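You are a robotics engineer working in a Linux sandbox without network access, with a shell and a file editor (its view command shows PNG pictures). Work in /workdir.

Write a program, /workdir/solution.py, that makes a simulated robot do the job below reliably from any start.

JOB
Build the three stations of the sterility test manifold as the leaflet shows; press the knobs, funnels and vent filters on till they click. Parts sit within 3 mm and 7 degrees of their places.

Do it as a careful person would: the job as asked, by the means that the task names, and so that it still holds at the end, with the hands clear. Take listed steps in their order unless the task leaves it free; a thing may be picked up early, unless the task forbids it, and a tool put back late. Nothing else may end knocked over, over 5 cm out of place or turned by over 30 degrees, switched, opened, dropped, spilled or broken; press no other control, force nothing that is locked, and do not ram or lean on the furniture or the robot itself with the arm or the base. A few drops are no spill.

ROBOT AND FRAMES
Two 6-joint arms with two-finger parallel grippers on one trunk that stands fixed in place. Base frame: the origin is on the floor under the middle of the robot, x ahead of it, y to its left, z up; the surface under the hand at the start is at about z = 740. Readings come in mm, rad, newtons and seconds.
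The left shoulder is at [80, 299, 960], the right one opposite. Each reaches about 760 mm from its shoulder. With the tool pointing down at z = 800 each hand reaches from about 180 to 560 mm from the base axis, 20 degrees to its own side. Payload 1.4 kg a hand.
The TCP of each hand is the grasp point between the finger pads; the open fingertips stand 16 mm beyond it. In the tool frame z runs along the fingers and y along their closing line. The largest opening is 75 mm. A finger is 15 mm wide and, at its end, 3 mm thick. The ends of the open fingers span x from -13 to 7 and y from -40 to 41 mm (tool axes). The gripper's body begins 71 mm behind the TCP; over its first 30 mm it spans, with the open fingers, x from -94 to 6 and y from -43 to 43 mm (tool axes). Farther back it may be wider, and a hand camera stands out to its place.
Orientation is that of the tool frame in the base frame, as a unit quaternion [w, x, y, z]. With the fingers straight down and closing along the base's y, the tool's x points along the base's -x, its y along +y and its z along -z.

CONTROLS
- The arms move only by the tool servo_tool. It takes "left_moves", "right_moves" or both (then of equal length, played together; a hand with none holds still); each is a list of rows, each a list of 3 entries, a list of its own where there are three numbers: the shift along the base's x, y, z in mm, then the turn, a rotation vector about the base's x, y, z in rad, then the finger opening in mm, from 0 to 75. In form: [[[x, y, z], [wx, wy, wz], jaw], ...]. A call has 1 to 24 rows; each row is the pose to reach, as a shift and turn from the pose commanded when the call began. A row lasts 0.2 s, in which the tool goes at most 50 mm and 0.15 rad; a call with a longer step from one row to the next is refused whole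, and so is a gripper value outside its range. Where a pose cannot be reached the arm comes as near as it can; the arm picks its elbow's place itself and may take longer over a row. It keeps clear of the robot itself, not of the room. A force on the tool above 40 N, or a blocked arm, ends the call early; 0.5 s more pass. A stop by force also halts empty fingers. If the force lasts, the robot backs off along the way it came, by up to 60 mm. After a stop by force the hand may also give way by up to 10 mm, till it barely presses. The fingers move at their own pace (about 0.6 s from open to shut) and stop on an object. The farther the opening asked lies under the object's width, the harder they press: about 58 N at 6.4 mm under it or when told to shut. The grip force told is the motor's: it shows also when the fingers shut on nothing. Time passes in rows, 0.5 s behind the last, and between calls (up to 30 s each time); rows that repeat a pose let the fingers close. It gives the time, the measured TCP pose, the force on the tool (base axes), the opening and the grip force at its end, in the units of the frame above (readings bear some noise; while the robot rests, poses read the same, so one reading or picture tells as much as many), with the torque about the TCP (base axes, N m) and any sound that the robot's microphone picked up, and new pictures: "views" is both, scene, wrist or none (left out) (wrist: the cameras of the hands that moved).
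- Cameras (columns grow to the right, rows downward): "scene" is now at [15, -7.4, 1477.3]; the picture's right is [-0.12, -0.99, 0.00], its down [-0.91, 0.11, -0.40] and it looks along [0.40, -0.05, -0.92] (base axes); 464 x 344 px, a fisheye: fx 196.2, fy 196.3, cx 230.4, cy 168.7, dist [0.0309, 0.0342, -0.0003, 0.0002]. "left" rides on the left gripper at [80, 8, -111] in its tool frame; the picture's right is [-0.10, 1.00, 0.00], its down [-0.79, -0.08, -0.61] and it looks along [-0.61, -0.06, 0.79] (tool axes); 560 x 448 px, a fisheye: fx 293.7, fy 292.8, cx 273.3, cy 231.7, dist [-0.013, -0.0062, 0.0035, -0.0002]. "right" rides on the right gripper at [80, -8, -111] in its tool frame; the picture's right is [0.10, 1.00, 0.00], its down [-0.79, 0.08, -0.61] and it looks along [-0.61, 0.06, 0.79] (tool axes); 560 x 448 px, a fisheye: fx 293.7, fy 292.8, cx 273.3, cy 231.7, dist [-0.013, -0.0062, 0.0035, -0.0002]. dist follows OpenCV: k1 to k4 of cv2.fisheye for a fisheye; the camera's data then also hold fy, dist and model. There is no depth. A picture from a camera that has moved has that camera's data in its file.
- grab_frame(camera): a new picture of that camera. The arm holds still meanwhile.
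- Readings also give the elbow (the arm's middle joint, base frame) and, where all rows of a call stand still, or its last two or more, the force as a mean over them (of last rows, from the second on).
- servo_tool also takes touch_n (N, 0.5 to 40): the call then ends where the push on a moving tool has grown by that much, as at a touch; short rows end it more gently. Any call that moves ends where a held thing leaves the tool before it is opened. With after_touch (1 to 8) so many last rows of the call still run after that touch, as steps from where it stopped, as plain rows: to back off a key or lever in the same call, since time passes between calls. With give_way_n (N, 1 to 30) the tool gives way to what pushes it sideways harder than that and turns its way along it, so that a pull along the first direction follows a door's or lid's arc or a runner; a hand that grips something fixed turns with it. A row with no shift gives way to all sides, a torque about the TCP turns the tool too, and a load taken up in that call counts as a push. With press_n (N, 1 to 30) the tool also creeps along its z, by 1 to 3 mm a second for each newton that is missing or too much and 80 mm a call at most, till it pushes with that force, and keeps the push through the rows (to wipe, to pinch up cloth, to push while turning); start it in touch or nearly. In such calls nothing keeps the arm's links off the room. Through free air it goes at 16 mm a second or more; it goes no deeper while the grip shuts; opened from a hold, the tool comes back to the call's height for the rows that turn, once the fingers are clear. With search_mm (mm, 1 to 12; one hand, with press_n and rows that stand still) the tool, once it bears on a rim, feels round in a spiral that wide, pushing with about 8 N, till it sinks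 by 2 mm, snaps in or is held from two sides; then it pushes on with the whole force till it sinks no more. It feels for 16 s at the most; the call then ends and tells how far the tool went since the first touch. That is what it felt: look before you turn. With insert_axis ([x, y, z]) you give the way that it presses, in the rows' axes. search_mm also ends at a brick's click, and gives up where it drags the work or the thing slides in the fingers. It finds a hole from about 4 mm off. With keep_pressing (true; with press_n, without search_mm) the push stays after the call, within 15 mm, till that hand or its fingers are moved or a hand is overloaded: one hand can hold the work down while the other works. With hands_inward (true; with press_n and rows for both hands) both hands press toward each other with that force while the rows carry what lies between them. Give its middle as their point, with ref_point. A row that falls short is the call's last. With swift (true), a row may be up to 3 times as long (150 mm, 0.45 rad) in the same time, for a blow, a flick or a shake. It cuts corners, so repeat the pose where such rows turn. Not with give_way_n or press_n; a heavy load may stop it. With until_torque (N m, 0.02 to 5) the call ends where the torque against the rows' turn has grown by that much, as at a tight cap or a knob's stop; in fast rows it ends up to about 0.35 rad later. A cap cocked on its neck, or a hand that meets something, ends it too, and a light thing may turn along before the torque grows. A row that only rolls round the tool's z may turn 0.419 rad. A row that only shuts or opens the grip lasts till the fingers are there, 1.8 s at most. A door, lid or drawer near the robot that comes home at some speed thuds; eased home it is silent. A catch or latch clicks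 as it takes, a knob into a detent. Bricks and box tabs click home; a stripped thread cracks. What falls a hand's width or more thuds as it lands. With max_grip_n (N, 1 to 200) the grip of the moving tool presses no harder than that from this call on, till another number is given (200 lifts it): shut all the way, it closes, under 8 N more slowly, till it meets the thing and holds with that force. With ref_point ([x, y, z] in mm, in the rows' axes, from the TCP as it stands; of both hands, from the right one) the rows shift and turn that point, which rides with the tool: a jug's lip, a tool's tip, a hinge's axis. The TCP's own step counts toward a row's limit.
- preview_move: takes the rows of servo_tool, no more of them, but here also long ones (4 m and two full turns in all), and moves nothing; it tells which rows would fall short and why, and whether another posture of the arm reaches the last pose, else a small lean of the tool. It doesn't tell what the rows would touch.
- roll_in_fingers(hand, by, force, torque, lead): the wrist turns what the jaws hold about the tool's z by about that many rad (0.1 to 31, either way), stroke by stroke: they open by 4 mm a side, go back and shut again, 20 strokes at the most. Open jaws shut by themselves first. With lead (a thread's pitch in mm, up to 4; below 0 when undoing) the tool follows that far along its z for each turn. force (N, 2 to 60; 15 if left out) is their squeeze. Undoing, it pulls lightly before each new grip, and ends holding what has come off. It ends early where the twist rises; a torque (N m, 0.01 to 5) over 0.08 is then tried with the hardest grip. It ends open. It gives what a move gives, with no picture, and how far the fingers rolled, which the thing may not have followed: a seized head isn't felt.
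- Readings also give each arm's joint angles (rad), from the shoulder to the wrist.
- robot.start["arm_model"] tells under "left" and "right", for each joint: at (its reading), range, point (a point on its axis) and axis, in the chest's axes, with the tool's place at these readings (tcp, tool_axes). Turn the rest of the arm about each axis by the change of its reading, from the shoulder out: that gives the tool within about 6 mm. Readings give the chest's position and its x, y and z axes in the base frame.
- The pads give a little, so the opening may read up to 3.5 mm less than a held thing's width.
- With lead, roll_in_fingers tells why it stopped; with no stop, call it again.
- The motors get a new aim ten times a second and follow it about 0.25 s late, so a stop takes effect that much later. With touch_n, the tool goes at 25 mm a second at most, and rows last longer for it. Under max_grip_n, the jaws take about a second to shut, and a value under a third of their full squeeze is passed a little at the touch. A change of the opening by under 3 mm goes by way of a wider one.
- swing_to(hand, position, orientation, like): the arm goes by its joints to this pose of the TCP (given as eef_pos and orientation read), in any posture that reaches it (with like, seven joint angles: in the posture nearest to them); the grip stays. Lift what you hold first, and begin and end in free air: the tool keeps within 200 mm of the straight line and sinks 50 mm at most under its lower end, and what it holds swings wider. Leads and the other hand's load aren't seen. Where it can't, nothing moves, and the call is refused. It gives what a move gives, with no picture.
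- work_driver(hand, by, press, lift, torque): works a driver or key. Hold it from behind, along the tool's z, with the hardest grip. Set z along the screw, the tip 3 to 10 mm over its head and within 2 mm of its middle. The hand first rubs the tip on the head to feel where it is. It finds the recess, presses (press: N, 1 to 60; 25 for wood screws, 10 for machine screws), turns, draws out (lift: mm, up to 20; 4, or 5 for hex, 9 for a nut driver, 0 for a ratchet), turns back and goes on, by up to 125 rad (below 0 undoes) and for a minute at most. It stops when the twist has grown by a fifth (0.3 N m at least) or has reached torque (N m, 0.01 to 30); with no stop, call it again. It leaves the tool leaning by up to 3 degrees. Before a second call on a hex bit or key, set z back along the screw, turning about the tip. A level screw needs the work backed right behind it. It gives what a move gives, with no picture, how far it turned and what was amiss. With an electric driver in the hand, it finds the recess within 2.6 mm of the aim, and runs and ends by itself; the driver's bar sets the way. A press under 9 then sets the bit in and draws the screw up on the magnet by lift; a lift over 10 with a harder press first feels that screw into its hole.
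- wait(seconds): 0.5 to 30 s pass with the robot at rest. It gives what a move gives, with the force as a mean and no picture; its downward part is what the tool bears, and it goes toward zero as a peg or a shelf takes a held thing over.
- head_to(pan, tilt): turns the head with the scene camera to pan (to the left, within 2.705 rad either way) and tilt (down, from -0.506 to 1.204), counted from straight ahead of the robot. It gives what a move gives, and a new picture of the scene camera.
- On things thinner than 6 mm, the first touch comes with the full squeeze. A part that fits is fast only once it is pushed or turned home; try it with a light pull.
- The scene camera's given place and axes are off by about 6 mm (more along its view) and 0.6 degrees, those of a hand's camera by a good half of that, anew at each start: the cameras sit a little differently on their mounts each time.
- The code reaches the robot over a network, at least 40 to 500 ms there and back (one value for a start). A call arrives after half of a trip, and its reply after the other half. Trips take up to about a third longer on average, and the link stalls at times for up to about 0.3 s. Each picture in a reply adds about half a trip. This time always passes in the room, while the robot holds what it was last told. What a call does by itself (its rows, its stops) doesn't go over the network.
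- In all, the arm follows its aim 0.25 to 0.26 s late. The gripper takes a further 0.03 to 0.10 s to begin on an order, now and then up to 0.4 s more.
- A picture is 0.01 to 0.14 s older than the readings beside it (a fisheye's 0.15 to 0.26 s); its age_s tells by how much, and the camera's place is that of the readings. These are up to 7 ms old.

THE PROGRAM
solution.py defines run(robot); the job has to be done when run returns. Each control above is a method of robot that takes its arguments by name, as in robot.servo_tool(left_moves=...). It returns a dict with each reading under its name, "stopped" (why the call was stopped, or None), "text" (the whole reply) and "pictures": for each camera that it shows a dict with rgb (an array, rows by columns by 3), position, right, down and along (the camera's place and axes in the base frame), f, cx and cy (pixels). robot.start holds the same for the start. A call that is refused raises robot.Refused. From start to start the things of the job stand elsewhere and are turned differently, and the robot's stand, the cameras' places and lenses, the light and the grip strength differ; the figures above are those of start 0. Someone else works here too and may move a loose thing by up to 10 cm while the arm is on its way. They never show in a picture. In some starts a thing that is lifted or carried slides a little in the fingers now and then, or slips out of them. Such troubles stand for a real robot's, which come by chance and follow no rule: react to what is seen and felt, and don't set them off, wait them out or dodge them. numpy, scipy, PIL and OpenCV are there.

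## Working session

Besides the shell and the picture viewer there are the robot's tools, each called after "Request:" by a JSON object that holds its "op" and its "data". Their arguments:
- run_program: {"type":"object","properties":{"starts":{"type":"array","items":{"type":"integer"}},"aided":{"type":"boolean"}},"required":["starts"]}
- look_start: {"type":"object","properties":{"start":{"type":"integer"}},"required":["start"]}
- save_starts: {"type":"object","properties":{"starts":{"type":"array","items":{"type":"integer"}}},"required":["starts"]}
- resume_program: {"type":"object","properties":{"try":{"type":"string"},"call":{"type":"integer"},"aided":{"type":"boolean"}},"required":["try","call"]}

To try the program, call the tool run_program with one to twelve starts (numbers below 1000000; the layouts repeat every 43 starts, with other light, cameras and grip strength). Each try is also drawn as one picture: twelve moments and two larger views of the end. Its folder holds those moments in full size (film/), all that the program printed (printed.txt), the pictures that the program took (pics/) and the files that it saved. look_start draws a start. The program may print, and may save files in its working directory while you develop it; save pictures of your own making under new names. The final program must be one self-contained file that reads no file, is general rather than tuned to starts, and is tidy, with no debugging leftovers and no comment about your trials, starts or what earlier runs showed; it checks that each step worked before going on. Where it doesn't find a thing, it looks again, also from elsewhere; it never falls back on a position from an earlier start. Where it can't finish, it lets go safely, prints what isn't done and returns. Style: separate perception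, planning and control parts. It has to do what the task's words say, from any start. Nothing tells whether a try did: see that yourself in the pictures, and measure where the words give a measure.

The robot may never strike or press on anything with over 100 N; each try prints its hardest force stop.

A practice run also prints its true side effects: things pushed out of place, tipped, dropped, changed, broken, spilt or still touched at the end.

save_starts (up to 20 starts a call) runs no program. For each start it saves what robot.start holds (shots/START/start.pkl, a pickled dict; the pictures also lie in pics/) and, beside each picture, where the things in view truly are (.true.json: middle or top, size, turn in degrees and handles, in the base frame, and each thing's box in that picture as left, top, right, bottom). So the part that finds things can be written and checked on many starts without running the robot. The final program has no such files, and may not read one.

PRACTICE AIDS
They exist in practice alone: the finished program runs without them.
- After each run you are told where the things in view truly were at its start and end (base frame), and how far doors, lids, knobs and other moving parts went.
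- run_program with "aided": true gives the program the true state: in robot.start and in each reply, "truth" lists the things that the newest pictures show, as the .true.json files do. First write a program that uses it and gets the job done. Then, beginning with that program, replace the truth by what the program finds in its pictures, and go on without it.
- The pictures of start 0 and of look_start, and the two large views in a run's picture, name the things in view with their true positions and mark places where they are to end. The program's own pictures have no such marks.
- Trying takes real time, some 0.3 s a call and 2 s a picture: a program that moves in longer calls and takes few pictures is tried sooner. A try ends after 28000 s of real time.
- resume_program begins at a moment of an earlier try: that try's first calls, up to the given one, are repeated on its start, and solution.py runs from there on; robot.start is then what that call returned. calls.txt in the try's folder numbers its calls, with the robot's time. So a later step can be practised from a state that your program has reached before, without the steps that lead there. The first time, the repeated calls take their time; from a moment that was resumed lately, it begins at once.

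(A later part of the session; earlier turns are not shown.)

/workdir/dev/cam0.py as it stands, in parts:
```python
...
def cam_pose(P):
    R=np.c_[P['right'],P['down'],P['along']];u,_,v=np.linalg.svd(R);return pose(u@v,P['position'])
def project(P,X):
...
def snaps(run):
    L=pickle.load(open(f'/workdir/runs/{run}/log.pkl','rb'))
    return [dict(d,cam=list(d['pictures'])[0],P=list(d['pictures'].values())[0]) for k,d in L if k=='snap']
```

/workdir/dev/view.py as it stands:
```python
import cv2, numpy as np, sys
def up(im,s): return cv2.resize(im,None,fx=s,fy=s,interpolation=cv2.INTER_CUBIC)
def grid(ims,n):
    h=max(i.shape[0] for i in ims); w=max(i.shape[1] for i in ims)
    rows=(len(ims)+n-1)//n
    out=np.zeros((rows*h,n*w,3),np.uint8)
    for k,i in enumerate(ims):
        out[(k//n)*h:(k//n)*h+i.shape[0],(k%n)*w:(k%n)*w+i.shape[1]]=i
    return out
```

```bash
mkdir -p /workdir/dev/src; cd /workdir/dev; cat > src/a_geometry.py <<'E'
"""Builds the three stations of the sterility test manifold.

The leaflet's order is kept: knobs, filter bases, membranes, funnels, lids, vent filters.
Perception fits the known outlines of the parts to the hand cameras' pictures, planning chooses
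reachable and collision-free hand poses, and control carries them out and checks each step.
Lengths are in mm and angles in rad; poses are 4 x 4 matrices.
"""
import itertools
from dataclasses import dataclass, field

import cv2
import numpy as np

# ======================================================================================
# Geometry
# ======================================================================================

UP = np.array([0.0, 0.0, 1.0])
DEG = np.pi / 180
TABLE = 740.0
SIDE = {"left": 1.0, "right": -1.0}


def norm(v):
    return np.linalg.norm(v, axis=-1)


def unit(v):
    v = np.asarray(v, float)
    return v / (norm(v)[..., None] + 1e-12)


def wrap(angle):
    return (angle + np.pi) % (2 * np.pi) - np.pi


def rot(vector):
    return cv2.Rodrigues(np.array(vector, float))[0]


def rotvec(matrix):
    return cv2.Rodrigues(np.array(matrix, float))[0].ravel()


def angle_between(a, b):
    return float(np.arctan2(norm(np.cross(a, b)), np.dot(a, b)))


def turn_onto(a, b):
    """The least rotation that takes direction a to direction b."""
    axis = np.cross(a, b)
    if norm(axis) < 1e-9:
        axis = np.cross(a, [0.6, 0.8, 0.1])
    return rot(unit(axis) * angle_between(a, b))


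def pose(rotation=None, position=(0, 0, 0)):
    matrix = np.eye(4)
    if rotation is not None:
        matrix[:3, :3] = rotation
    matrix[:3, 3] = position
    return matrix


def inv(matrix):
    return pose(matrix[:3, :3].T, -matrix[:3, :3].T @ matrix[:3, 3])


def apply(matrix, points):
    return np.asarray(points, float) @ matrix[:3, :3].T + matrix[:3, 3]


def shifted(matrix, shift):
    return pose(matrix[:3, :3], matrix[:3, 3] + shift)


def turned(matrix, rotation, about):
    return pose(rotation @ matrix[:3, :3], about + rotation @ (matrix[:3, 3] - about))


def nudged(matrix, twist):
    """The pose shifted by twist[:3] and turned about its own origin by twist[3:]."""
    return pose(rot(twist[3:]) @ matrix[:3, :3], matrix[:3, 3] + twist[:3])


def twist_between(start, end):
    return np.r_[end[:3, 3] - start[:3, 3], rotvec(end[:3, :3] @ start[:3, :3].T)]
E
cat > src/b_shapes.py <<'E'
# ======================================================================================
# Perception: shapes
# ======================================================================================


class Shape:
    """The edges that a thing shows and the solids that hide edges, in the thing's own frame.

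    rings: (x, y, z, radius) circles; tubes: (x, y, z0, z1, outer, inner) upright solids whose
    flanks are edges too; lines: pairs of points; hulls: convex solids as rows (normal, offset).
    """

    def __init__(self, rings=(), tubes=(), lines=(), hulls=(), spacing=2.0):
        self.tubes = np.array(tubes, float).reshape(-1, 6)
        self.hulls = [np.array(hull, float) for hull in hulls]
        points, tangents = [np.zeros((0, 3))], [np.zeros((0, 3))]
        for x, y, z, radius in rings:
            a = np.linspace(0, 2 * np.pi, max(14, int(2 * np.pi * radius / spacing)), endpoint=False)
            points.append(np.c_[x + radius * np.cos(a), y + radius * np.sin(a), z + 0 * a])
            tangents.append(np.c_[-np.sin(a), np.cos(a), 0 * a])
        for start, end in np.array(lines, float).reshape(-1, 2, 3):
            count = max(2, int(norm(end - start) / spacing / 1.5))
            points.append(start + (np.arange(count)[:, None] + 0.5) / count * (end - start))
            tangents.append(np.tile(unit(end - start), (count, 1)))
        self.points, self.tangents = np.vstack(points), np.vstack(tangents)
        self.flanks = np.array([(x, y, z, outer, side) for x, y, z0, z1, outer, _ in self.tubes
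                                for z in np.arange(z0 + 1.5, z1 - 1, spacing * 0.75)
                                for side in (-1, 1)]).reshape(-1, 5)

    def edges(self, eye):
        """Points and tangents of all edges for an eye at this place, hidden ones included."""
        centre, radius, side = self.flanks[:, :3], self.flanks[:, 3], self.flanks[:, 4]
        to_eye = eye[:2] - centre[:, :2]
        a = np.arctan2(to_eye[:, 1], to_eye[:, 0]) + side * np.arccos(np.minimum(1, radius / (norm(to_eye) + 1e-9)))
        flank = centre + radius[:, None] * np.c_[np.cos(a), np.sin(a), 0 * a]
        return np.vstack([self.points, flank]), np.vstack([self.tangents, np.tile(UP, (len(flank), 1))])

    def hides(self, eye, points, margin):
        """Which points the solids, grown by the margin, hide from the eye."""
        ray = points - eye
        ray = np.where(np.abs(ray) < 1e-9, 1e-9, ray)
        hidden = np.zeros(len(points), bool)
        if len(self.tubes):
            x, y, z0, z1, outer, inner = self.tubes.T[:, :, None]
            ta, tb = (z0 - margin - eye[2]) / ray[:, 2], (z1 + margin - eye[2]) / ray[:, 2]
            t0, t1 = np.maximum(np.minimum(ta, tb), 0), np.minimum(np.maximum(ta, tb), 1)
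            a = ray[:, 0] ** 2 + ray[:, 1] ** 2
            b = (eye[0] - x) * ray[:, 0] + (eye[1] - y) * ray[:, 1]
            c = (eye[0] - x) ** 2 + (eye[1] - y) ** 2
            first, nearest, last = (a * t * t + 2 * b * t + c for t in (t0, np.clip(-b / a, t0, t1), t1))
            in_wall = (inner == 0) | (np.maximum(first, last) > np.maximum(inner - margin, 0) ** 2)
            hidden |= ((t0 < t1) & (nearest < (outer + margin) ** 2) & in_wall).any(0)
        for hull in self.hulls:
            rate = hull[:, :3] @ ray.T
            t = (hull[:, 3] + margin - hull[:, :3] @ eye)[:, None] / np.where(np.abs(rate) < 1e-9, 1e-9, rate)
            hidden |= np.where(rate < 0, t, 0).max(0).clip(0) < np.where(rate >= 0, t, 1).min(0).clip(None, 1)
        return hidden


def box_hull(low, high):
    return np.c_[np.vstack([-np.eye(3), np.eye(3)]), np.r_[-np.array(low, float), high]]


def lathe(rings, tubes, spacing):
    return Shape([(0, 0, *ring) for ring in rings], [(0, 0, *tube) for tube in tubes], spacing=spacing)
E
cat > src/c_view.py <<'E'
# ======================================================================================
# Perception: pictures and outline fitting
# ======================================================================================


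class View:
    """A fisheye picture with the pose of its camera."""

    BINS = 8

    def __init__(self, picture):
        self.rgb = np.ascontiguousarray(picture["rgb"], dtype=np.uint8)
        self.focal = np.array([picture["f"], picture["fy"]], float)
        self.centre = np.array([picture["cx"], picture["cy"]], float)
        self.dist = np.array(picture["dist"], float)
        u, _, vt = np.linalg.svd(np.c_[picture["right"], picture["down"], picture["along"]])
        self.pose = pose(u @ vt, picture["position"])
        self.screens = []
        red, green, blue = cv2.split(255 * (self.rgb.astype(np.float32) / 255) ** 0.7)
        self.tones = cv2.merge([cv2.GaussianBlur(0.3 * red + 0.59 * green + 0.11 * blue, (0, 0), 0.6),
                                cv2.GaussianBlur(0.6 * (red - green), (0, 0), 0.9),
                                cv2.GaussianBlur(0.6 * blue - 0.3 * (red + green), (0, 0), 0.9)])
        self._ridges = {}

    @property
    def eye(self):
        return self.pose[:3, 3]

    def project(self, points):
        local = (points - self.eye) @ self.pose[:3, :3]
        off = np.hypot(local[..., 0], local[..., 1]) + 1e-9
        angle = np.arctan2(off, local[..., 2])
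        a2, k = np.minimum(angle * angle, 2.0), self.dist
        bent = angle * (1 + a2 * (k[0] + a2 * (k[1] + a2 * (k[2] + a2 * k[3]))))
        return self.centre + self.focal * local[..., :2] * (bent / off)[..., None]

    def rays(self, pixels):
        flat = (np.asarray(pixels, float) - self.centre) / self.focal
        bent = norm(flat) + 1e-9
        angle, k = bent, self.dist
        for _ in range(8):
            a2 = np.minimum(angle * angle, 2.0)
            angle = bent / (1 + a2 * (k[0] + a2 * (k[1] + a2 * (k[2] + a2 * k[3]))))
        local = np.concatenate([flat * (np.sin(angle) / bent)[..., None], np.cos(angle)[..., None]], -1)
        return local @ self.pose[:3, :3].T

    def on_level(self, pixels, height):
        ray = self.rays(pixels)
        return self.eye + ray * ((height - self.eye[2]) / np.minimum(ray[..., 2], -1e-3))[..., None]

    def covers(self, pixels, border=4):
        rows, columns = self.rgb.shape[:2]
        inside = (pixels >= border).all(-1) & (pixels < np.array([columns, rows]) - 1 - border).all(-1)
        return inside & (norm(pixels - [columns / 2, rows / 2]) < 0.53 * columns - border)

    def sample(self, image, pixels):
        pixels = np.asarray(pixels, np.float32)
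        grid = pixels.reshape(-1, pixels.shape[-2], 2)
        values = cv2.remap(image, grid, None, cv2.INTER_LINEAR, borderMode=cv2.BORDER_REPLICATE)
        return values.reshape(pixels.shape[:-1] + image.shape[2:])

    def edge_peaks(self, pixels, normals, reach, keep=4):
        """Offsets along each normal of the strongest edges that cross it, and how sure each is."""
        steps = np.arange(-reach - 1.5, reach + 1.6, 0.5)
        line = pixels[:, None] + steps[None, :, None] * normals[:, None]
        along = (normals[:, ::-1] * [1, -1])[:, None]
        before, middle, after = (self.sample(self.tones, line + side * along) for side in (-1.3, 0, 1.3))
        profile = (before + middle + after) / 3
        slope = norm(profile[:, 2:] - profile[:, :-2])
        slope = cv2.blur(slope, (3, 1))
        sideways = norm(after - before)[:, 2:-2] / 2.6
        left, top, right = slope[:, :-2], slope[:, 1:-1], slope[:, 2:]
        strength = np.where((top > left) & (top >= right) & (sideways < 0.7 * top), top, 0)
        place = steps[2:-2] + 0.25 * (right - left) / np.maximum(2 * top - left - right, 1e-6)
        best = np.argsort(-strength, axis=1)[:, :keep]
        strength = np.maximum(np.take_along_axis(strength, best, 1) - 1.2, 0)
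        return np.take_along_axis(place, best, 1).clip(-reach - 2, reach + 2), strength / (strength + 3.0)


@dataclass(eq=False)
class Body:
    """A shape at a pose."""
    shape: Shape
    pose: np.ndarray

    def hides(self, eye, points, margin):
        back = inv(self.pose)
        return self.shape.hides(apply(back, eye), apply(back, points), margin)


class Outline:
    """The edge points of a body that a view should show."""

    def __init__(self, view, body, others=()):
        self.view, self.body = view, body
        eye = apply(inv(body.pose), view.eye)
        local, tangents = body.shape.edges(eye)
        points = apply(body.pose, local)
        pixels = view.project(points)
        along = view.project(points + 0.2 * tangents @ body.pose[:3, :3].T) - pixels
        index = np.flatnonzero(view.covers(pixels) & (norm(along) * norm(points - view.eye) > 0.03 * view.focal[0]))
        index = index[~body.shape.hides(eye, local[index], -0.15)]
        for other in (*others, *view.screens):
            if other is not body and len(index):
                index = index[~other.hides(view.eye, points[index], -0.1)]
        self.index, self.local, self.pixels = index, local[index], pixels[index]
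        self.normals = unit(along[index])[:, ::-1] * [-1, 1]

    def __len__(self):
        return len(self.index)

    def find_edges(self, reach):
        self.peaks, self.sureness = self.view.edge_peaks(self.pixels, self.normals, reach)

    def misses(self, blur):
        """For each point: how far the matching edge lies along its normal, and the match's weight."""
        moved = ((self.view.project(apply(self.body.pose, self.local)) - self.pixels) * self.normals).sum(1)
        gaps = self.peaks - moved[:, None]
        weights = self.sureness * np.exp(-0.5 * (gaps / blur) ** 2)
        total = weights.sum(1)
        return (weights * gaps).sum(1) / (total + 1e-9), total / (total + 0.25)

    def slopes(self, about):
        """Pixels that each point moves along its normal for a twist of the body about a point."""
        points = apply(self.body.pose, self.local)
        moved = self.view.project(points + 0.01 * np.eye(3)[:, None]) - self.view.project(points)
        rate = (moved * self.normals).sum(2).T / 0.01
        return np.c_[rate, np.cross(points - about, rate)]
E
cat > lib.py <<'E'
import glob,os
for _f in sorted(glob.glob('/workdir/dev/src/*.py')):
    exec(compile(open(_f).read(),_f,'exec'))
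import pickle, json, time
from view import up, grid
np.set_printoptions(precision=2,suppress=True,linewidth=220)
def snaps(run):
    L=pickle.load(open(f'/workdir/runs/{run}/log.pkl','rb'))
    return [dict(d,cam=list(d['pictures'])[0],P=list(d['pictures'].values())[0]) for k,d in L if k=='snap']
def draw(view,bodies,s=2,flip=True,crop=None,others=None,size=None,gamma=1):
    im=up((255*(view.rgb[:,:,::-1]/255.)**gamma).astype(np.uint8),s);allp=[]
    for b in bodies:
        o=Outline(view,b,bodies if others is None else others)
        if not len(o): continue
        o.find_edges(3);m,w=o.misses(0.8);allp.append(o.pixels)
        for p,k in zip(o.pixels,w):
            cv2.circle(im,tuple(np.round(((p+.5)*s-.5)*16).astype(int)),12 if s<5 else 20,(0,255,0) if k>.5 else (0,0,255),-1,cv2.LINE_AA,4)
    if crop is not None and allp:
        p=np.vstack(allp) if crop=='all' else allp[0];c=(p.max(0)+p.min(0))/2*s;r=int(((p.max(0)-p.min(0)).max()/2+8)*s)
        im=cv2.getRectSubPix(im,(2*r,2*r),tuple(map(float,c)))
    if size: im=cv2.resize(im,(size,size*im.shape[0]//im.shape[1]),interpolation=cv2.INTER_AREA)
    return im[::-1,::-1].copy() if flip else im
def label(im,t): return cv2.putText(im,str(t),(4,16),0,.5,(0,255,255),1,cv2.LINE_AA)
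E
cat > ba1.py <<'E'
from lib import *
from scipy.optimize import least_squares
S=snaps('005_start0')
names='s yl ys zl zs zb yf yb rl rs hl hs cl cs hx'.split()
x0=np.array([85,12.5,-46,52,46,27,43,-67,15,10.5,8,6,2,2,125.])
class Fixed(Shape):
    pass
def man(x):
    s,yl,ys,zl,zs,zb,yf,yb,rl,rs,hl,hs,cl,cs,hx=x
    rings=[];tubes=[]
    for k in (-1,0,1):
        for y,z,r,h,c in ((yl,zl,rl,hl,cl),(ys,zs,rs,hs,cs)):
            rings+=[(k*s,y,z,r),(k*s,y,zb,r),(k*s,y,z,h+c),(k*s,y,z-c,h)]
            tubes+=[(k*s,y,zb,z,r,h+c)]
    c=[(hx,yf),(-hx,yf),(-hx,yb),(hx,yb)]
    lines=[((*c[i],z),(*c[i-1],z)) for i in range(4) for z in (0,zb)]
    return Shape(rings,tubes,lines,[box_hull((-hx,yb,0),(hx,yf,zb))],2.5)
N=None
obs={5:[(701,750),(835,759),(971,746),(726,698),(835,699),(944,695),(648,798),(1021,796)],
8:[(216,1133),(333,1166),(459,1193),(253,1092),(351,1114),(452,1135),(163,1164),(491,1252)],
4:[(145,772),(309,719),(411,673),(137,713),(262,676),N,N,(465,700)],
2:[N,(1417,377),(1490,329),(1295,365),(1382,329),(1452,291),N,(1526,340)],
3:[N,(1942,369),(2040,309),(1774,349),(1892,308),(1989,266),N,(2085,325)],
6:[N,(1387,739),(1417,667),(1228,815),(1304,719),(1355,657),N,(1454,670)],
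7:[(1855,804),(1852,697),(1852,624),(1768,806),(1778,703),N,N,(1881,617)],
9:[(681,1238),(852,1189),(958,1140),(679,1182),(804,1158),(899,1125),N,(1012,1163)]}
M=pose(rot([0,0,np.radians(81)]),[462,12,740])
V={i:View(S[i]['P']) for i in obs};C0={i:V[i].pose for i in obs}
def res(x):
    s,yl,ys,zs,zb=x[:5];yf=43
    X=np.array([[s,yl,52],[0,yl,52],[-s,yl,52],[s,ys,zs],[0,ys,zs],[-s,ys,zs],[125,yf,zb],[-125,yf,zb]])
    out=[]
    for j,(i,o) in enumerate(obs.items()):
        V[i].pose=nudged(C0[i],x[5+6*j:11+6*j])
        for a,b in zip(V[i].project(apply(M,X)),o):
            if b: out+=list(a-(np.array([559,447])-(np.array(b)/.9625-[560*(i%4),448*(i//4)])))
    return np.array(out)
r=least_squares(res,np.r_[90,15,-45,46,30,np.zeros(6*len(obs))],x_scale='jac');res(r.x)
print(r.x[:5],r.fun.std())
x0[[0,1,2,4,5]]=r.x[:5]
pickle.dump({i:V[i].pose for i in V},open('ba1.pkl','wb'))
B=Body(man(x0),M)
cv2.imwrite('../v/a.png',grid([draw(V[i],[B],3)[600:,150:1600] for i in (5,9)],1))
E
python3 ba1.py
```

```text
[ 86.13  27.84 -25.26  78.63  15.79] 0.8925073895346157
```

View /workdir/v/a.png

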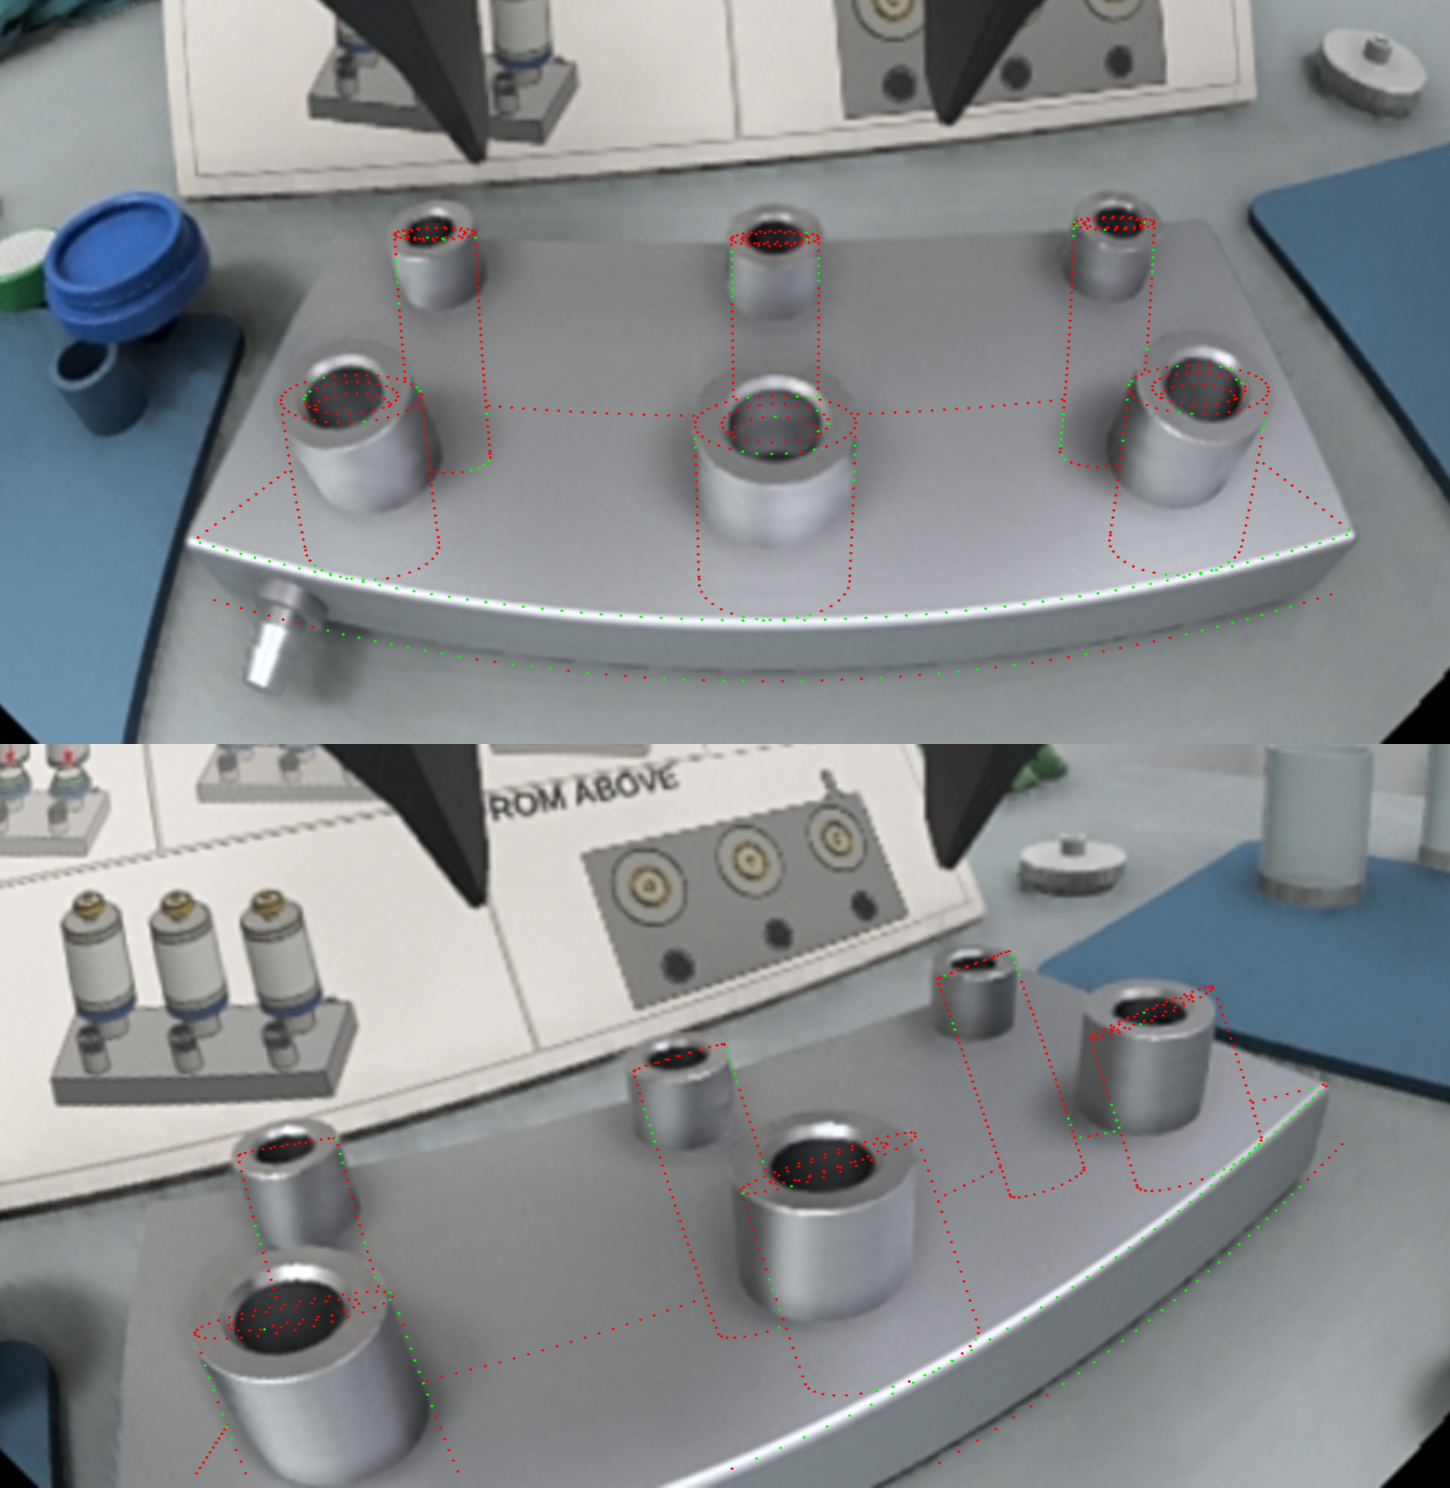

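```bash
cd /workdir/dev; sed -i 's/s,yl,ys,zs,zb=x\[:5\];yf=43/s,yl,ys,zs,zb=x[:5];yf=43;zb=30/' ba1.py; sed -i '/^cv2.imwrite/d' ba1.py
cat > devba.py <<'E'
from lib import *
def shape_ba(items,make,x0,xs,blurs=(3,3,2,2,1.5,1.5,1,1,1,.7,.7,.7),verbose=True):
    """items: list of dict(view, body, free='view'|'body', prior sigma(6), others). Shape parameters x shared."""
    x=np.array(x0,float)+1.2345e-3;n=len(x)
    for it in items: it.setdefault('p0',it[it['free']].pose.copy())
    for blur in blurs:
        sh=make(x);dsh=[make(x+1e-4*e) for e in np.eye(n)]
        H=np.zeros((n+6*len(items),)*2);g=np.zeros(len(H));H[:n,:n]=np.diag(1/np.square(xs));g[:n]=(x0-x)/np.square(xs);sc=[];rs=[]
        for j,it in enumerate(items):
            v,b=it['view'],it['body'];b.shape=sh
            o=Outline(v,b,it.get('others',()));o.find_edges(max(3,2.5*blur));m,w=o.misses(blur)
            f=it[it['free']];J=o.slopes(f.pose[:3,3]);rate=J[:,:3]@b.pose[:3,:3]
            if it['free']=='view': J=-J
            eye=apply(inv(b.pose),v.eye)
            Js=np.array([((d.edges(eye)[0][o.index]-o.local)*rate).sum(1)/1e-4 for d in dsh]).T
            A=np.c_[Js,J];ix=np.r_[0:n,n+6*j:n+6*j+6]
            H[np.ix_(ix,ix)]+=A.T@(A*w[:,None])/blur**2;g[ix]+=A.T@(w*m)/blur**2
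            k=ix[n:];s=np.array(it['sigma'],float);H[k,k]+=1/s**2;g[k]+=twist_between(f.pose,it['p0'])/s**2
            sc.append(w.mean());rs.append(np.sqrt((w*m*m).sum()/w.sum()));it['score']=w.mean()
        d=np.linalg.solve(H,g);x+=d[:n]
        for j,it in enumerate(items): f=it[it['free']];f.pose=nudged(f.pose,d[n+6*j:n+6*j+6])
    if verbose: print('score',np.round(sc,2),'rms',np.mean(rs).round(2))
    return x,np.sqrt(np.diag(np.linalg.inv(H))[:n])
E
cat > ba2.py <<'E'
exec(open('ba1.py').read())
from devba import shape_ba
items=[dict(view=V[i],body=B,free='view',sigma=[20,20,20,.1,.1,.1]) for i in V]
xs=np.full(len(x0),3.);xs[[3,6,14]]=.01
x,sd=shape_ba(items,man,x0,xs,(4,4,4,3,3,3,2,2,2,1.5,1.5,1,1,1,1,.7,.7,.7,.7))
print(dict(zip(names,x.round(2).tolist())))
cv2.imwrite('../v/a.png',grid([draw(V[i],[B],3)[750:,250:1600] for i in (5,9)],1))
E
python3 ba2.py
```

```text
[   86.13    10.49   -48.53    45.21 17248.04] 0.8925073844554474Traceback (most recent call last):
  File "/workdir/dev/ba2.py", line 5, in <module>
    x,sd=shape_ba(items,man,x0,xs,(4,4,4,3,3,3,2,2,2,1.5,1.5,1,1,1,1,.7,.7,.7,.7))
         ~~~~~~~~^^^^^^^^^^^^^^^^^^^^^^^^^^^^^^^^^^^^^^^^^^^^^^^^^^^^^^^^^^^^^^^^^
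  File "/workdir/dev/devba.py", line 11, in shape_ba
    o=Outline(v,b,it.get('others',()));o.find_edges(max(3,2.5*blur));m,w=o.misses(blur)
                                       ~~~~~~~~~~~~^^^^^^^^^^^^^^^^^
  File "/workdir/dev/src/c_view.py", line 113, in find_edges
    self.peaks, self.sureness = self.view.edge_peaks(self.pixels, self.normals, reach)
                                ~~~~~~~~~~~~~~~~~~~~^^^^^^^^^^^^^^^^^^^^^^^^^^^^^^^^^^
  File "/workdir/dev/src/c_view.py", line 67, in edge_peaks
    before, middle, after = (self.sample(self.tones, line + side * along) for side in (-1.3, 0, 1.3))
    ^^^^^^^^^^^^^^^^^^^^^
  File "/workdir/dev/src/c_view.py", line 67, in <genexpr>
    before, middle, after = (self.sample(self.tones, line + side * along) for side in (-1.3, 0, 1.3))
                             ~~~~~~~~~~~^^^^^^^^^^^^^^^^^^^^^^^^^^^^^^^^^
  File "/workdir/dev/src/c_view.py", line 59, in sample
    values = cv2.remap(image, grid, None, cv2.INTER_LINEAR, borderMode=cv2.BORDER_REPLICATE)
cv2.error: OpenCV(4.12.0) /io/opencv/modules/imgproc/src/imgwarp.cpp:1703: error: (-215:Assertion failed) !_map1.empty() in function 'remap'
```

View /workdir/v/a.png

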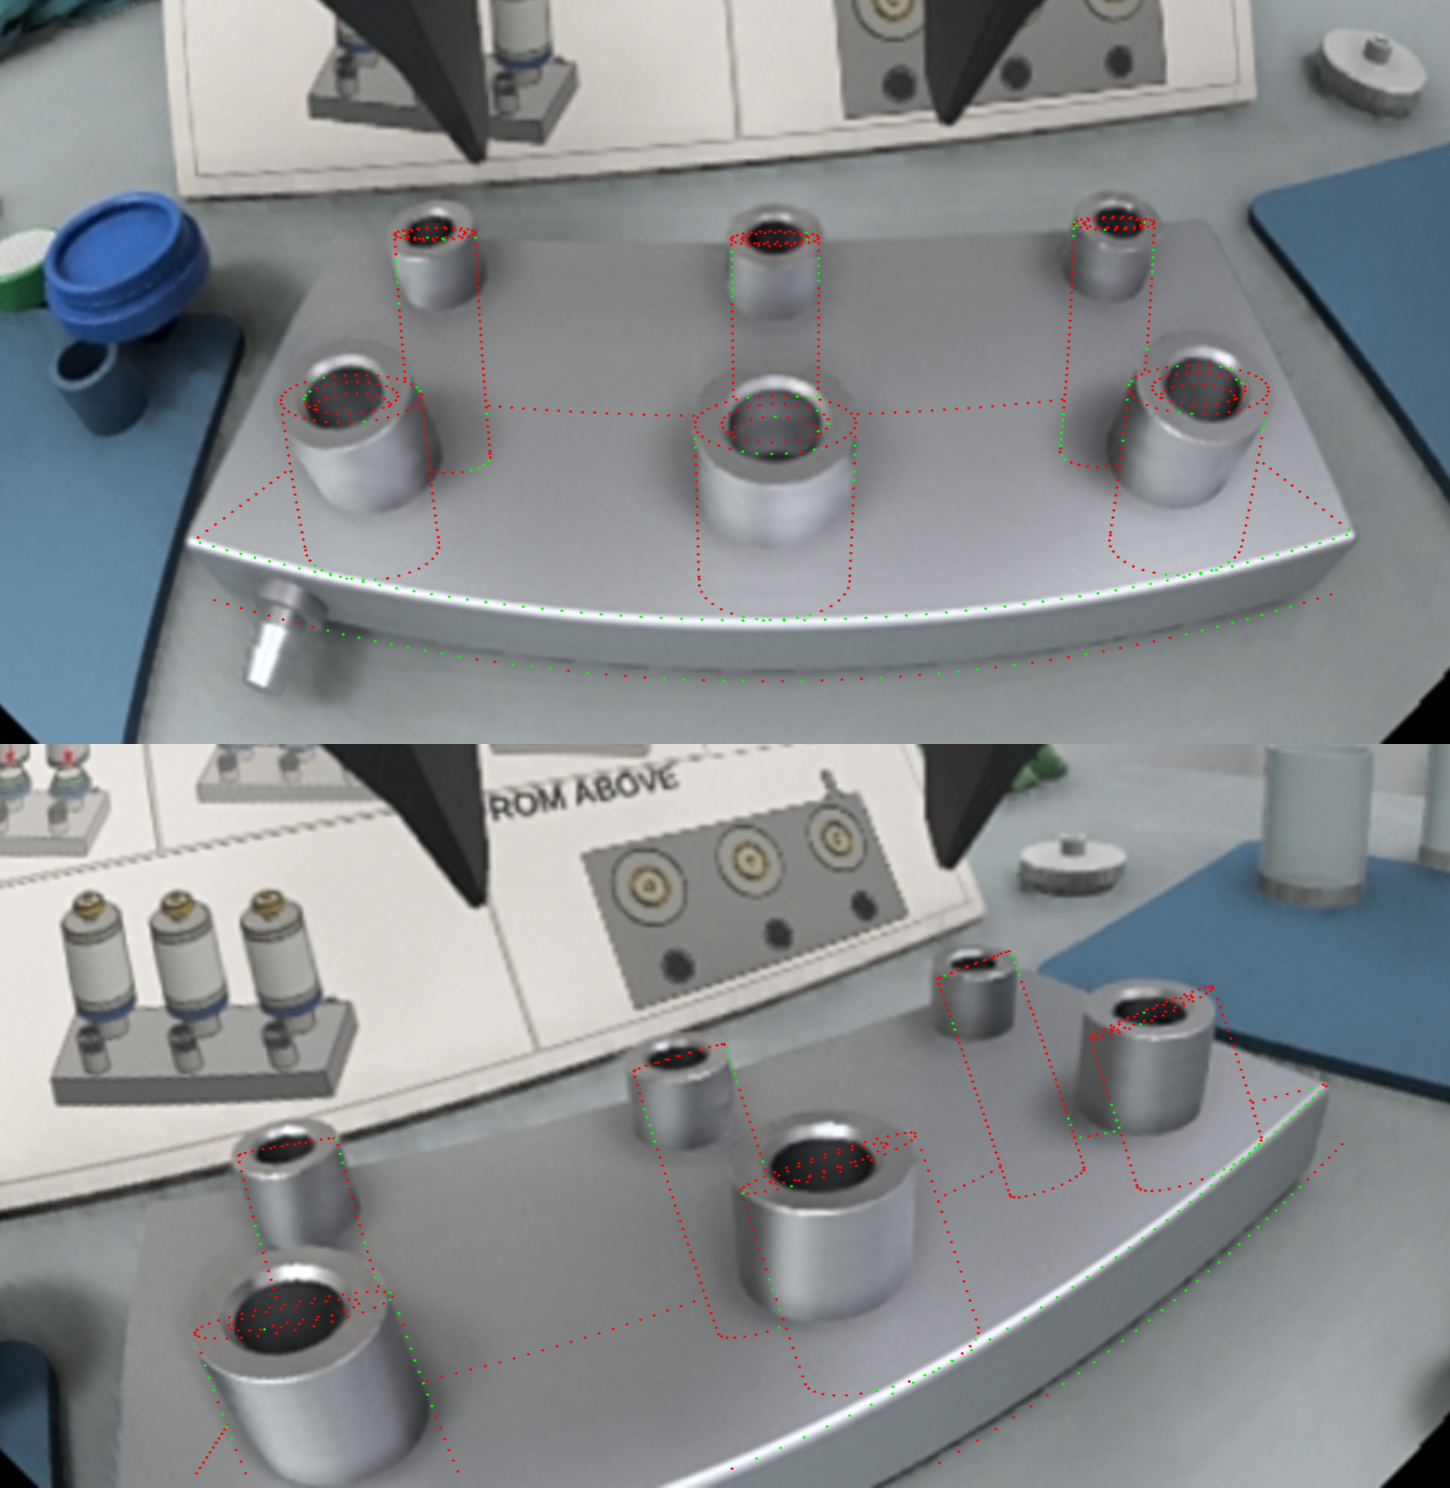

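```bash
cd /workdir/dev; sed -i 's/^x0\[\[0,1,2,4,5\]\]=r.x\[:5\]/x0[[0,1,2,4]]=r.x[:4];x0[5]=30/' ba1.py; sed -i 's/for i in (5,9)\],1/for i in (5,)],1/' ba2.py; python3 ba2.py
```

```text
[   86.13    10.49   -48.53    45.21 17248.04] 0.8925073844554474
score [0.62 0.61 0.57 0.58 0.58 0.63 0.54 0.61] rms 0.47
{'s': 86.25, 'yl': 10.66, 'ys': -47.88, 'zl': 52.0, 'zs': 44.37, 'zb': 27.04, 'yf': 43.0, 'yb': -64.64, 'rl': 15.03, 'rs': 11.6, 'hl': 8.4, 'hs': 6.01, 'cl': 1.51, 'cs': 0.16, 'hx': 125.0}
```

View /workdir/v/a.png

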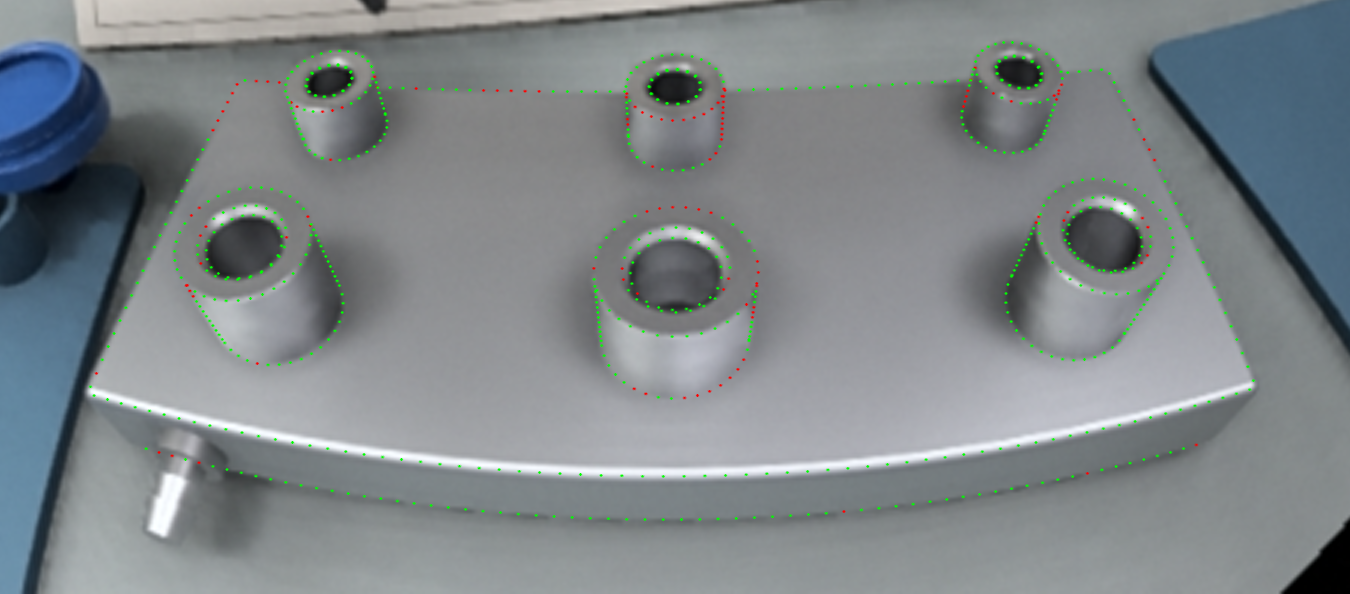

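```bash
cd /workdir/dev; python3 - <<'E'
s=open('src/c_view.py').read()
s=s.replace('''    def edge_peaks(''','''    def ridges(self, width):
        """For each edge direction, a map of how much a pixel looks like lying near such an edge."""
        if width not in self._ridges:
            dx, dy = (cv2.Sobel(self.tones, -1, *order, scale=0.125) for order in ((1, 0), (0, 1)))
            xx, yy, xy = (cv2.GaussianBlur((a * b).sum(2), (0, 0), 0.7) for a, b in ((dx, dx), (dy, dy), (dx, dy)))
            strength = np.sqrt(np.hypot(xx - yy, 2 * xy))
            strength = np.maximum(strength - 0.7 * cv2.GaussianBlur(strength, (0, 0), 2.0) - 0.3, 0)
            strength, facing = strength / (strength + 1.5), np.arctan2(2 * xy, xx - yy)
            maps = []
            for k in range(self.BINS):
                along = strength * np.maximum(np.cos(facing - np.float32(2 * np.pi * k / self.BINS)), 0) ** 3
                along = cv2.dilate(along, cv2.getStructuringElement(cv2.MORPH_ELLIPSE, (2 * width + 1,) * 2))
                along = cv2.GaussianBlur(along, (0, 0), 0.4 + 0.5 * width)
                maps.append(along - 0.7 * cv2.blur(along, (8 * width + 9,) * 2))
            self._ridges[width] = np.pad(np.array(maps)[:, 2:-2, 2:-2], ((0, 0), (2, 2), (2, 2)))
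        return self._ridges[width]

    def ridge_values(self, pixels, normals, width):
        maps = self.ridges(width)
        bins = np.round(np.arctan2(normals[..., 1], normals[..., 0]) / np.pi * self.BINS).astype(np.int32) % self.BINS
        column = (pixels[..., 0] + 0.5).astype(np.int32).clip(0, maps.shape[2] - 1)
        row = (pixels[..., 1] + 0.5).astype(np.int32).clip(0, maps.shape[1] - 1)
        return maps.ravel()[(bins * maps.shape[1] + row) * maps.shape[2] + column]

    def edge_peaks(''')
s=s.replace('''        pixels = np.asarray(pixels, np.float32)
''','''        pixels = np.asarray(pixels, np.float32)
        if not pixels.size:
            return np.zeros(pixels.shape[:-1] + image.shape[2:], image.dtype)
''')
s+='''

def spread(shift, turn):
    """Covariance of a twist from the standard deviations of its shift and its turn."""
    return np.diag(np.r_[np.broadcast_to(shift, 3), np.broadcast_to(turn, 3)] ** 2.0)


class Fit:
    """Moves one view or one body until the outlines of the bodies lie on the edges of the views."""

    PIXEL_NOISE = 1.2

    def __init__(self, free, covariance, views, bodies, others=()):
        self.free, self.views, self.bodies, self.others = free, views, bodies, (*bodies, *others)
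        self.prior, self.prior_covariance = free.pose.copy(), covariance + spread(1e-3, 1e-5)
        self.covariance, self.score, self.count = self.prior_covariance, 0.0, 0
        self.sign = -1 if isinstance(free, View) else 1

    def outlines(self):
        found = [Outline(view, body, dict.fromkeys(self.others)) for view in self.views for body in self.bodies]
        return [outline for outline in found if len(outline)]

    def surprise(self):
        """Squared standard deviations between the pose and where it was expected."""
        twist = twist_between(self.prior, self.free.pose)
        return float(twist @ np.linalg.solve(self.prior_covariance, twist))

    def refine(self, blurs=(2.0, 1.2, 0.8)):
        stiffness = np.linalg.inv(self.prior_covariance)
        self.score, self.count, outlines = 0.0, 0, []
        for blur in blurs:
            outlines = self.outlines()
            for outline in outlines:
                outline.find_edges(np.ceil(3 * blur))
            slopes = [self.sign * outline.slopes(self.free.pose[:3, 3]) for outline in outlines]
            for _ in range(4):
                normal, pull = stiffness.copy(), stiffness @ twist_between(self.free.pose, self.prior)
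                for outline, slope in zip(outlines, slopes):
                    miss, weight = outline.misses(blur)
                    weighted = slope.T * (weight / (self.PIXEL_NOISE * max(blur, 1)) ** 2)
                    normal, pull = normal + weighted @ slope, pull + weighted @ miss
                self.covariance = np.linalg.inv(normal)
                self.free.pose = nudged(self.free.pose, 1.3 * self.covariance @ pull)
        if outlines:
            weights = np.concatenate([outline.misses(0.7)[1] for outline in outlines])
            self.score, self.count = float(weights.mean()), len(weights)
        return self

    def guesses(self, keep):
        """The most promising distinct poses among many drawn from the prior."""
        view = self.views[0]
        outlines = [outline for outline in self.outlines() if outline.view is view]
        if not outlines:
            return []
        every = sum(map(len, outlines)) // 130 + 1
        points = np.vstack([apply(outline.body.pose, outline.local) for outline in outlines])[::every]
        normals = np.vstack([outline.normals for outline in outlines])[::every]
        pixels, root = view.project(points), np.linalg.cholesky(self.prior_covariance)
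        flow = np.array([view.project(points + self.sign * 0.01 * (mode[:3] + np.cross(mode[3:], points - self.prior[:3, 3])))
                         - pixels for mode in root.T]).reshape(6, -1) / 0.01
        sizes = np.linalg.svd(flow, compute_uv=False) / np.sqrt(len(points))
        if sizes[0] < 1.2:
            return []
        flow, pixels, dice = flow.astype(np.float32), pixels.astype(np.float32), np.random.default_rng(0)

        def best_of(draws, width, count):
            marks = np.concatenate([
                view.ridge_values(pixels + (part.astype(np.float32) @ flow).reshape(len(part), -1, 2), normals, width).mean(1)
                for part in np.array_split(draws, len(draws) // 2000 + 1)]) - 0.001 * (draws ** 2).sum(1)
            draws, chosen = draws[np.argsort(-marks)[:3000]], []
            while len(draws) and len(chosen) < count:
                chosen.append(draws[0])
                draws = draws[norm((draws - draws[0]) @ scale) > 3]
            return np.array(chosen)

        scale = np.linalg.cholesky(flow.astype(float) @ flow.T / len(points) + 1e-3 * np.eye(6))
        jitter = np.linalg.cholesky(np.linalg.inv(scale @ scale.T / 1.5 ** 2 + 4 * np.eye(6)))
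        draws = 1.2 * dice.standard_normal((int(np.clip(12 * np.prod(1 + sizes / 1.5), 500, 60000)), 6))
        draws = best_of(draws, 2, 30)
        for width, count in ((2, 15), (1, keep)):
            draws = np.repeat(draws, 120, axis=0)
            draws = best_of(draws + dice.standard_normal(draws.shape) @ jitter.T, width, count)
        return [nudged(self.prior, root @ draw) for draw in draws]

    def search(self, keep=3):
        """Refines from the prior and from the best guesses, and keeps the best result."""
        results = []
        for guess in [self.prior, *self.guesses(keep)]:
            self.free.pose = guess
            self.refine()
            results.append((self.score * min(1, self.count / 30) - 0.002 * self.surprise(), self.free.pose))
        self.free.pose = max(results, key=lambda result: result[0])[1]
        return self.refine((0.8,))
'''
open('src/c_view.py','w').write(s)
E
cat > ba3.py <<'E'
from devba import *
import kin
S=snaps('005_start0')
names='s yl ys zl zs zb yf yb rl rs hl hs cl cs hx bev'.split()
x0=np.array([86.2,10.6,-47.9,52,45,27.5,43,-65,15,11.6,8.4,6,1.5,1.5,125.,1.2])
def man(x):
    s,yl,ys,zl,zs,zb,yf,yb,rl,rs,hl,hs,cl,cs,hx,bev=x
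    rings=[];tubes=[]
    for k in (-1,0,1):
        for y,z,r,h,c in ((yl,zl,rl,hl,cl),(ys,zs,rs,hs,cs)):
            rings+=[(k*s,y,z,r),(k*s,y,zb,r),(k*s,y,z,h+c),(k*s,y,z-c,h)]
            tubes+=[(k*s,y,zb,z,r,h+c)]
    lines=[]
    for z,b in ((0,0),(zb-bev,0),(zb,bev)):
        c=[(hx-b,yf-b),(-hx+b,yf-b),(-hx+b,yb+b),(hx-b,yb+b)]
        lines+=[((*c[i],z),(*c[i-1],z)) for i in range(4)]
    return Shape(rings,tubes,lines,[box_hull((-hx,yb,0),(hx,yf,zb-bev)),box_hull((-hx+bev,yb+bev,0),(hx-bev,yf-bev,zb))],2.5)
M=pose(rot([0,0,np.radians(81)]),[462,12,740])
if __name__=='__main__':
    B=Body(man(x0),M);items=[]
    for i in [2,3,4,5,6,7,8,9,10,11,12,15,17,18,19,20,21,22,23,24,25,26,27,28,31,32]:
        v=View(S[i]['P']);t=time.time()
        f=Fit(v,spread(9,2.2*DEG),[v],[B]).search()
        print(i,S[i]['cam'],round(f.score,2),f.count,twist_between(f.prior,v.pose)*[1,1,1,57.3,57.3,57.3],np.sqrt(np.diag(f.covariance))*[1,1,1,57.3,57.3,57.3],round(time.time()-t,2))
        if f.score>.42: items.append(dict(i=i,view=v,body=B,free='view',sigma=[20,20,20,.1,.1,.1]))
    xs=np.full(len(x0),1.);xs[[3,6,14]]=.01
    x,sd=shape_ba(items,man,x0,xs,(1.2,1,1,1,1,.7,.7,.7,.7,.5,.5,.5,.5,.5))
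    print(dict(zip(names,x.round(2).tolist())))
    pickle.dump({it['i']:it['view'].pose for it in items},open('ba3.pkl','wb'))
E
python3 ba3.py
```

```text
2 left 0.57 900 [ 6.69  8.26 -3.55  0.6   2.49 -0.37] [0.77 0.56 0.47 0.13 0.18 0.07] 0.19
3 left 0.56 855 [ 8.35  8.48 -3.02  1.04  3.33 -0.49] [0.38 0.3  0.26 0.08 0.12 0.05] 0.19
4 left 0.55 920 [ 5.94  9.92 -3.31  1.18  2.78 -0.62] [0.2  0.24 0.23 0.07 0.09 0.06] 0.19
5 left 0.6 1055 [ 6.21 10.27 -2.17  1.09  3.03 -0.53] [0.26 0.31 0.23 0.07 0.1  0.05] 0.2
6 left 0.6 769 [ 6.96  5.07 -4.72  0.97  3.11 -0.47] [0.38 0.22 0.31 0.09 0.13 0.05] 0.18
7 left 0.54 929 [ 6.18  6.6  -5.68  0.79  2.69  0.09] [0.56 0.35 0.39 0.11 0.16 0.05] 0.18
8 left 0.6 1055 [ 4.13  8.2  -0.9   0.97  3.16 -0.53] [0.28 0.37 0.27 0.08 0.1  0.06] 0.19
9 left 0.58 844 [ 4.94  8.82 -4.61  1.45  2.45 -1.12] [0.19 0.23 0.23 0.06 0.09 0.07] 0.19
10 left 0.44 1050 [ 6.95  6.23 -1.6   0.53  2.53 -0.54] [0.52 0.56 0.47 0.13 0.15 0.07] 0.18
11 left 0.41 893 [ 6.32  8.87 -1.84  1.01  2.13 -0.86] [0.83 0.77 0.71 0.09 0.14 0.17] 0.16
12 left 0.42 924 [ 2.71  5.08 -3.49 -0.    1.89 -0.96] [1.66 1.19 1.59 0.14 0.2  0.23] 0.17
15 left 0.57 995 [ 1.74  6.9   3.09 -0.75  2.53 -0.01] [0.98 0.67 1.23 0.13 0.17 0.12] 0.15
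17 right 0.57 782 [-2.92  0.82  4.48  0.35  1.93 -1.6 ] [0.5  0.39 0.34 0.1  0.15 0.06] 0.19
18 right 0.61 913 [-5.01 -0.4   3.44  0.42  1.56 -1.49] [0.19 0.23 0.24 0.06 0.09 0.05] 0.2
19 right 0.61 1051 [-1.56  3.25  4.16  0.35  1.04 -1.66] [0.27 0.33 0.26 0.07 0.1  0.05] 0.21
20 right 0.61 711 [-5.87 -2.81  2.81 -0.18  1.8  -1.5 ] [0.44 0.26 0.32 0.1  0.14 0.05] 0.18
21 right 0.61 991 [-4.29 -6.14  5.25 -0.87  1.02 -1.8 ] [0.56 0.34 0.34 0.1  0.15 0.04] 0.19
22 right 0.6 1057 [-1.08  6.06  4.73  0.09  0.71 -1.5 ] [0.31 0.39 0.3  0.08 0.11 0.06] 0.2
23 right 0.61 789 [-7.71  0.66  2.83  0.63  1.72 -0.96] [0.2  0.23 0.27 0.06 0.1  0.06] 0.2
24 right 0.45 1041 [-2.68  2.66  5.04 -0.18  0.89 -1.61] [0.57 0.55 0.5  0.13 0.17 0.07] 0.19
25 right 0.56 953 [-3.87  3.06  2.65  0.83  0.33 -1.19] [0.99 0.66 1.21 0.11 0.18 0.12] 0.16
26 right 0.5 882 [-3.64  2.57  2.55  1.29  0.28 -1.07] [1.18 0.75 0.98 0.09 0.19 0.15] 0.16
27 right 0.58 974 [-3.85  2.29  3.46  1.1   1.49 -1.48] [0.82 0.66 0.88 0.09 0.17 0.09] 0.16
28 right 0.59 883 [-5.95  4.35  0.21  1.6   0.91 -1.14] [0.95 0.87 0.82 0.09 0.17 0.11] 0.16
31 right 0.58 734 [ 0.82 -7.82  8.21 -0.22  3.13 -1.57] [1.4  0.97 1.25 0.19 0.25 0.11] 0.15
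32 right 0.55 679 [-2.68 -7.32  4.87 -0.12  2.19 -1.55] [1.6  1.38 1.82 0.22 0.28 0.15] 0.15Traceback (most recent call last):
  File "/workdir/dev/ba3.py", line 27, in <module>
    x,sd=shape_ba(items,man,x0,xs,(1.2,1,1,1,1,.7,.7,.7,.7,.5,.5,.5,.5,.5))
         ~~~~~~~~^^^^^^^^^^^^^^^^^^^^^^^^^^^^^^^^^^^^^^^^^^^^^^^^^^^^^^^^^^
  File "/workdir/dev/devba.py", line 15, in shape_ba
    Js=np.array([((d.edges(eye)[0][o.index]-o.local)*rate).sum(1)/1e-4 for d in dsh]).T
                   ~~~~~~~~~~~~~~~^^^^^^^^^
IndexError: index 1314 is out of bounds for axis 0 with size 1314
```

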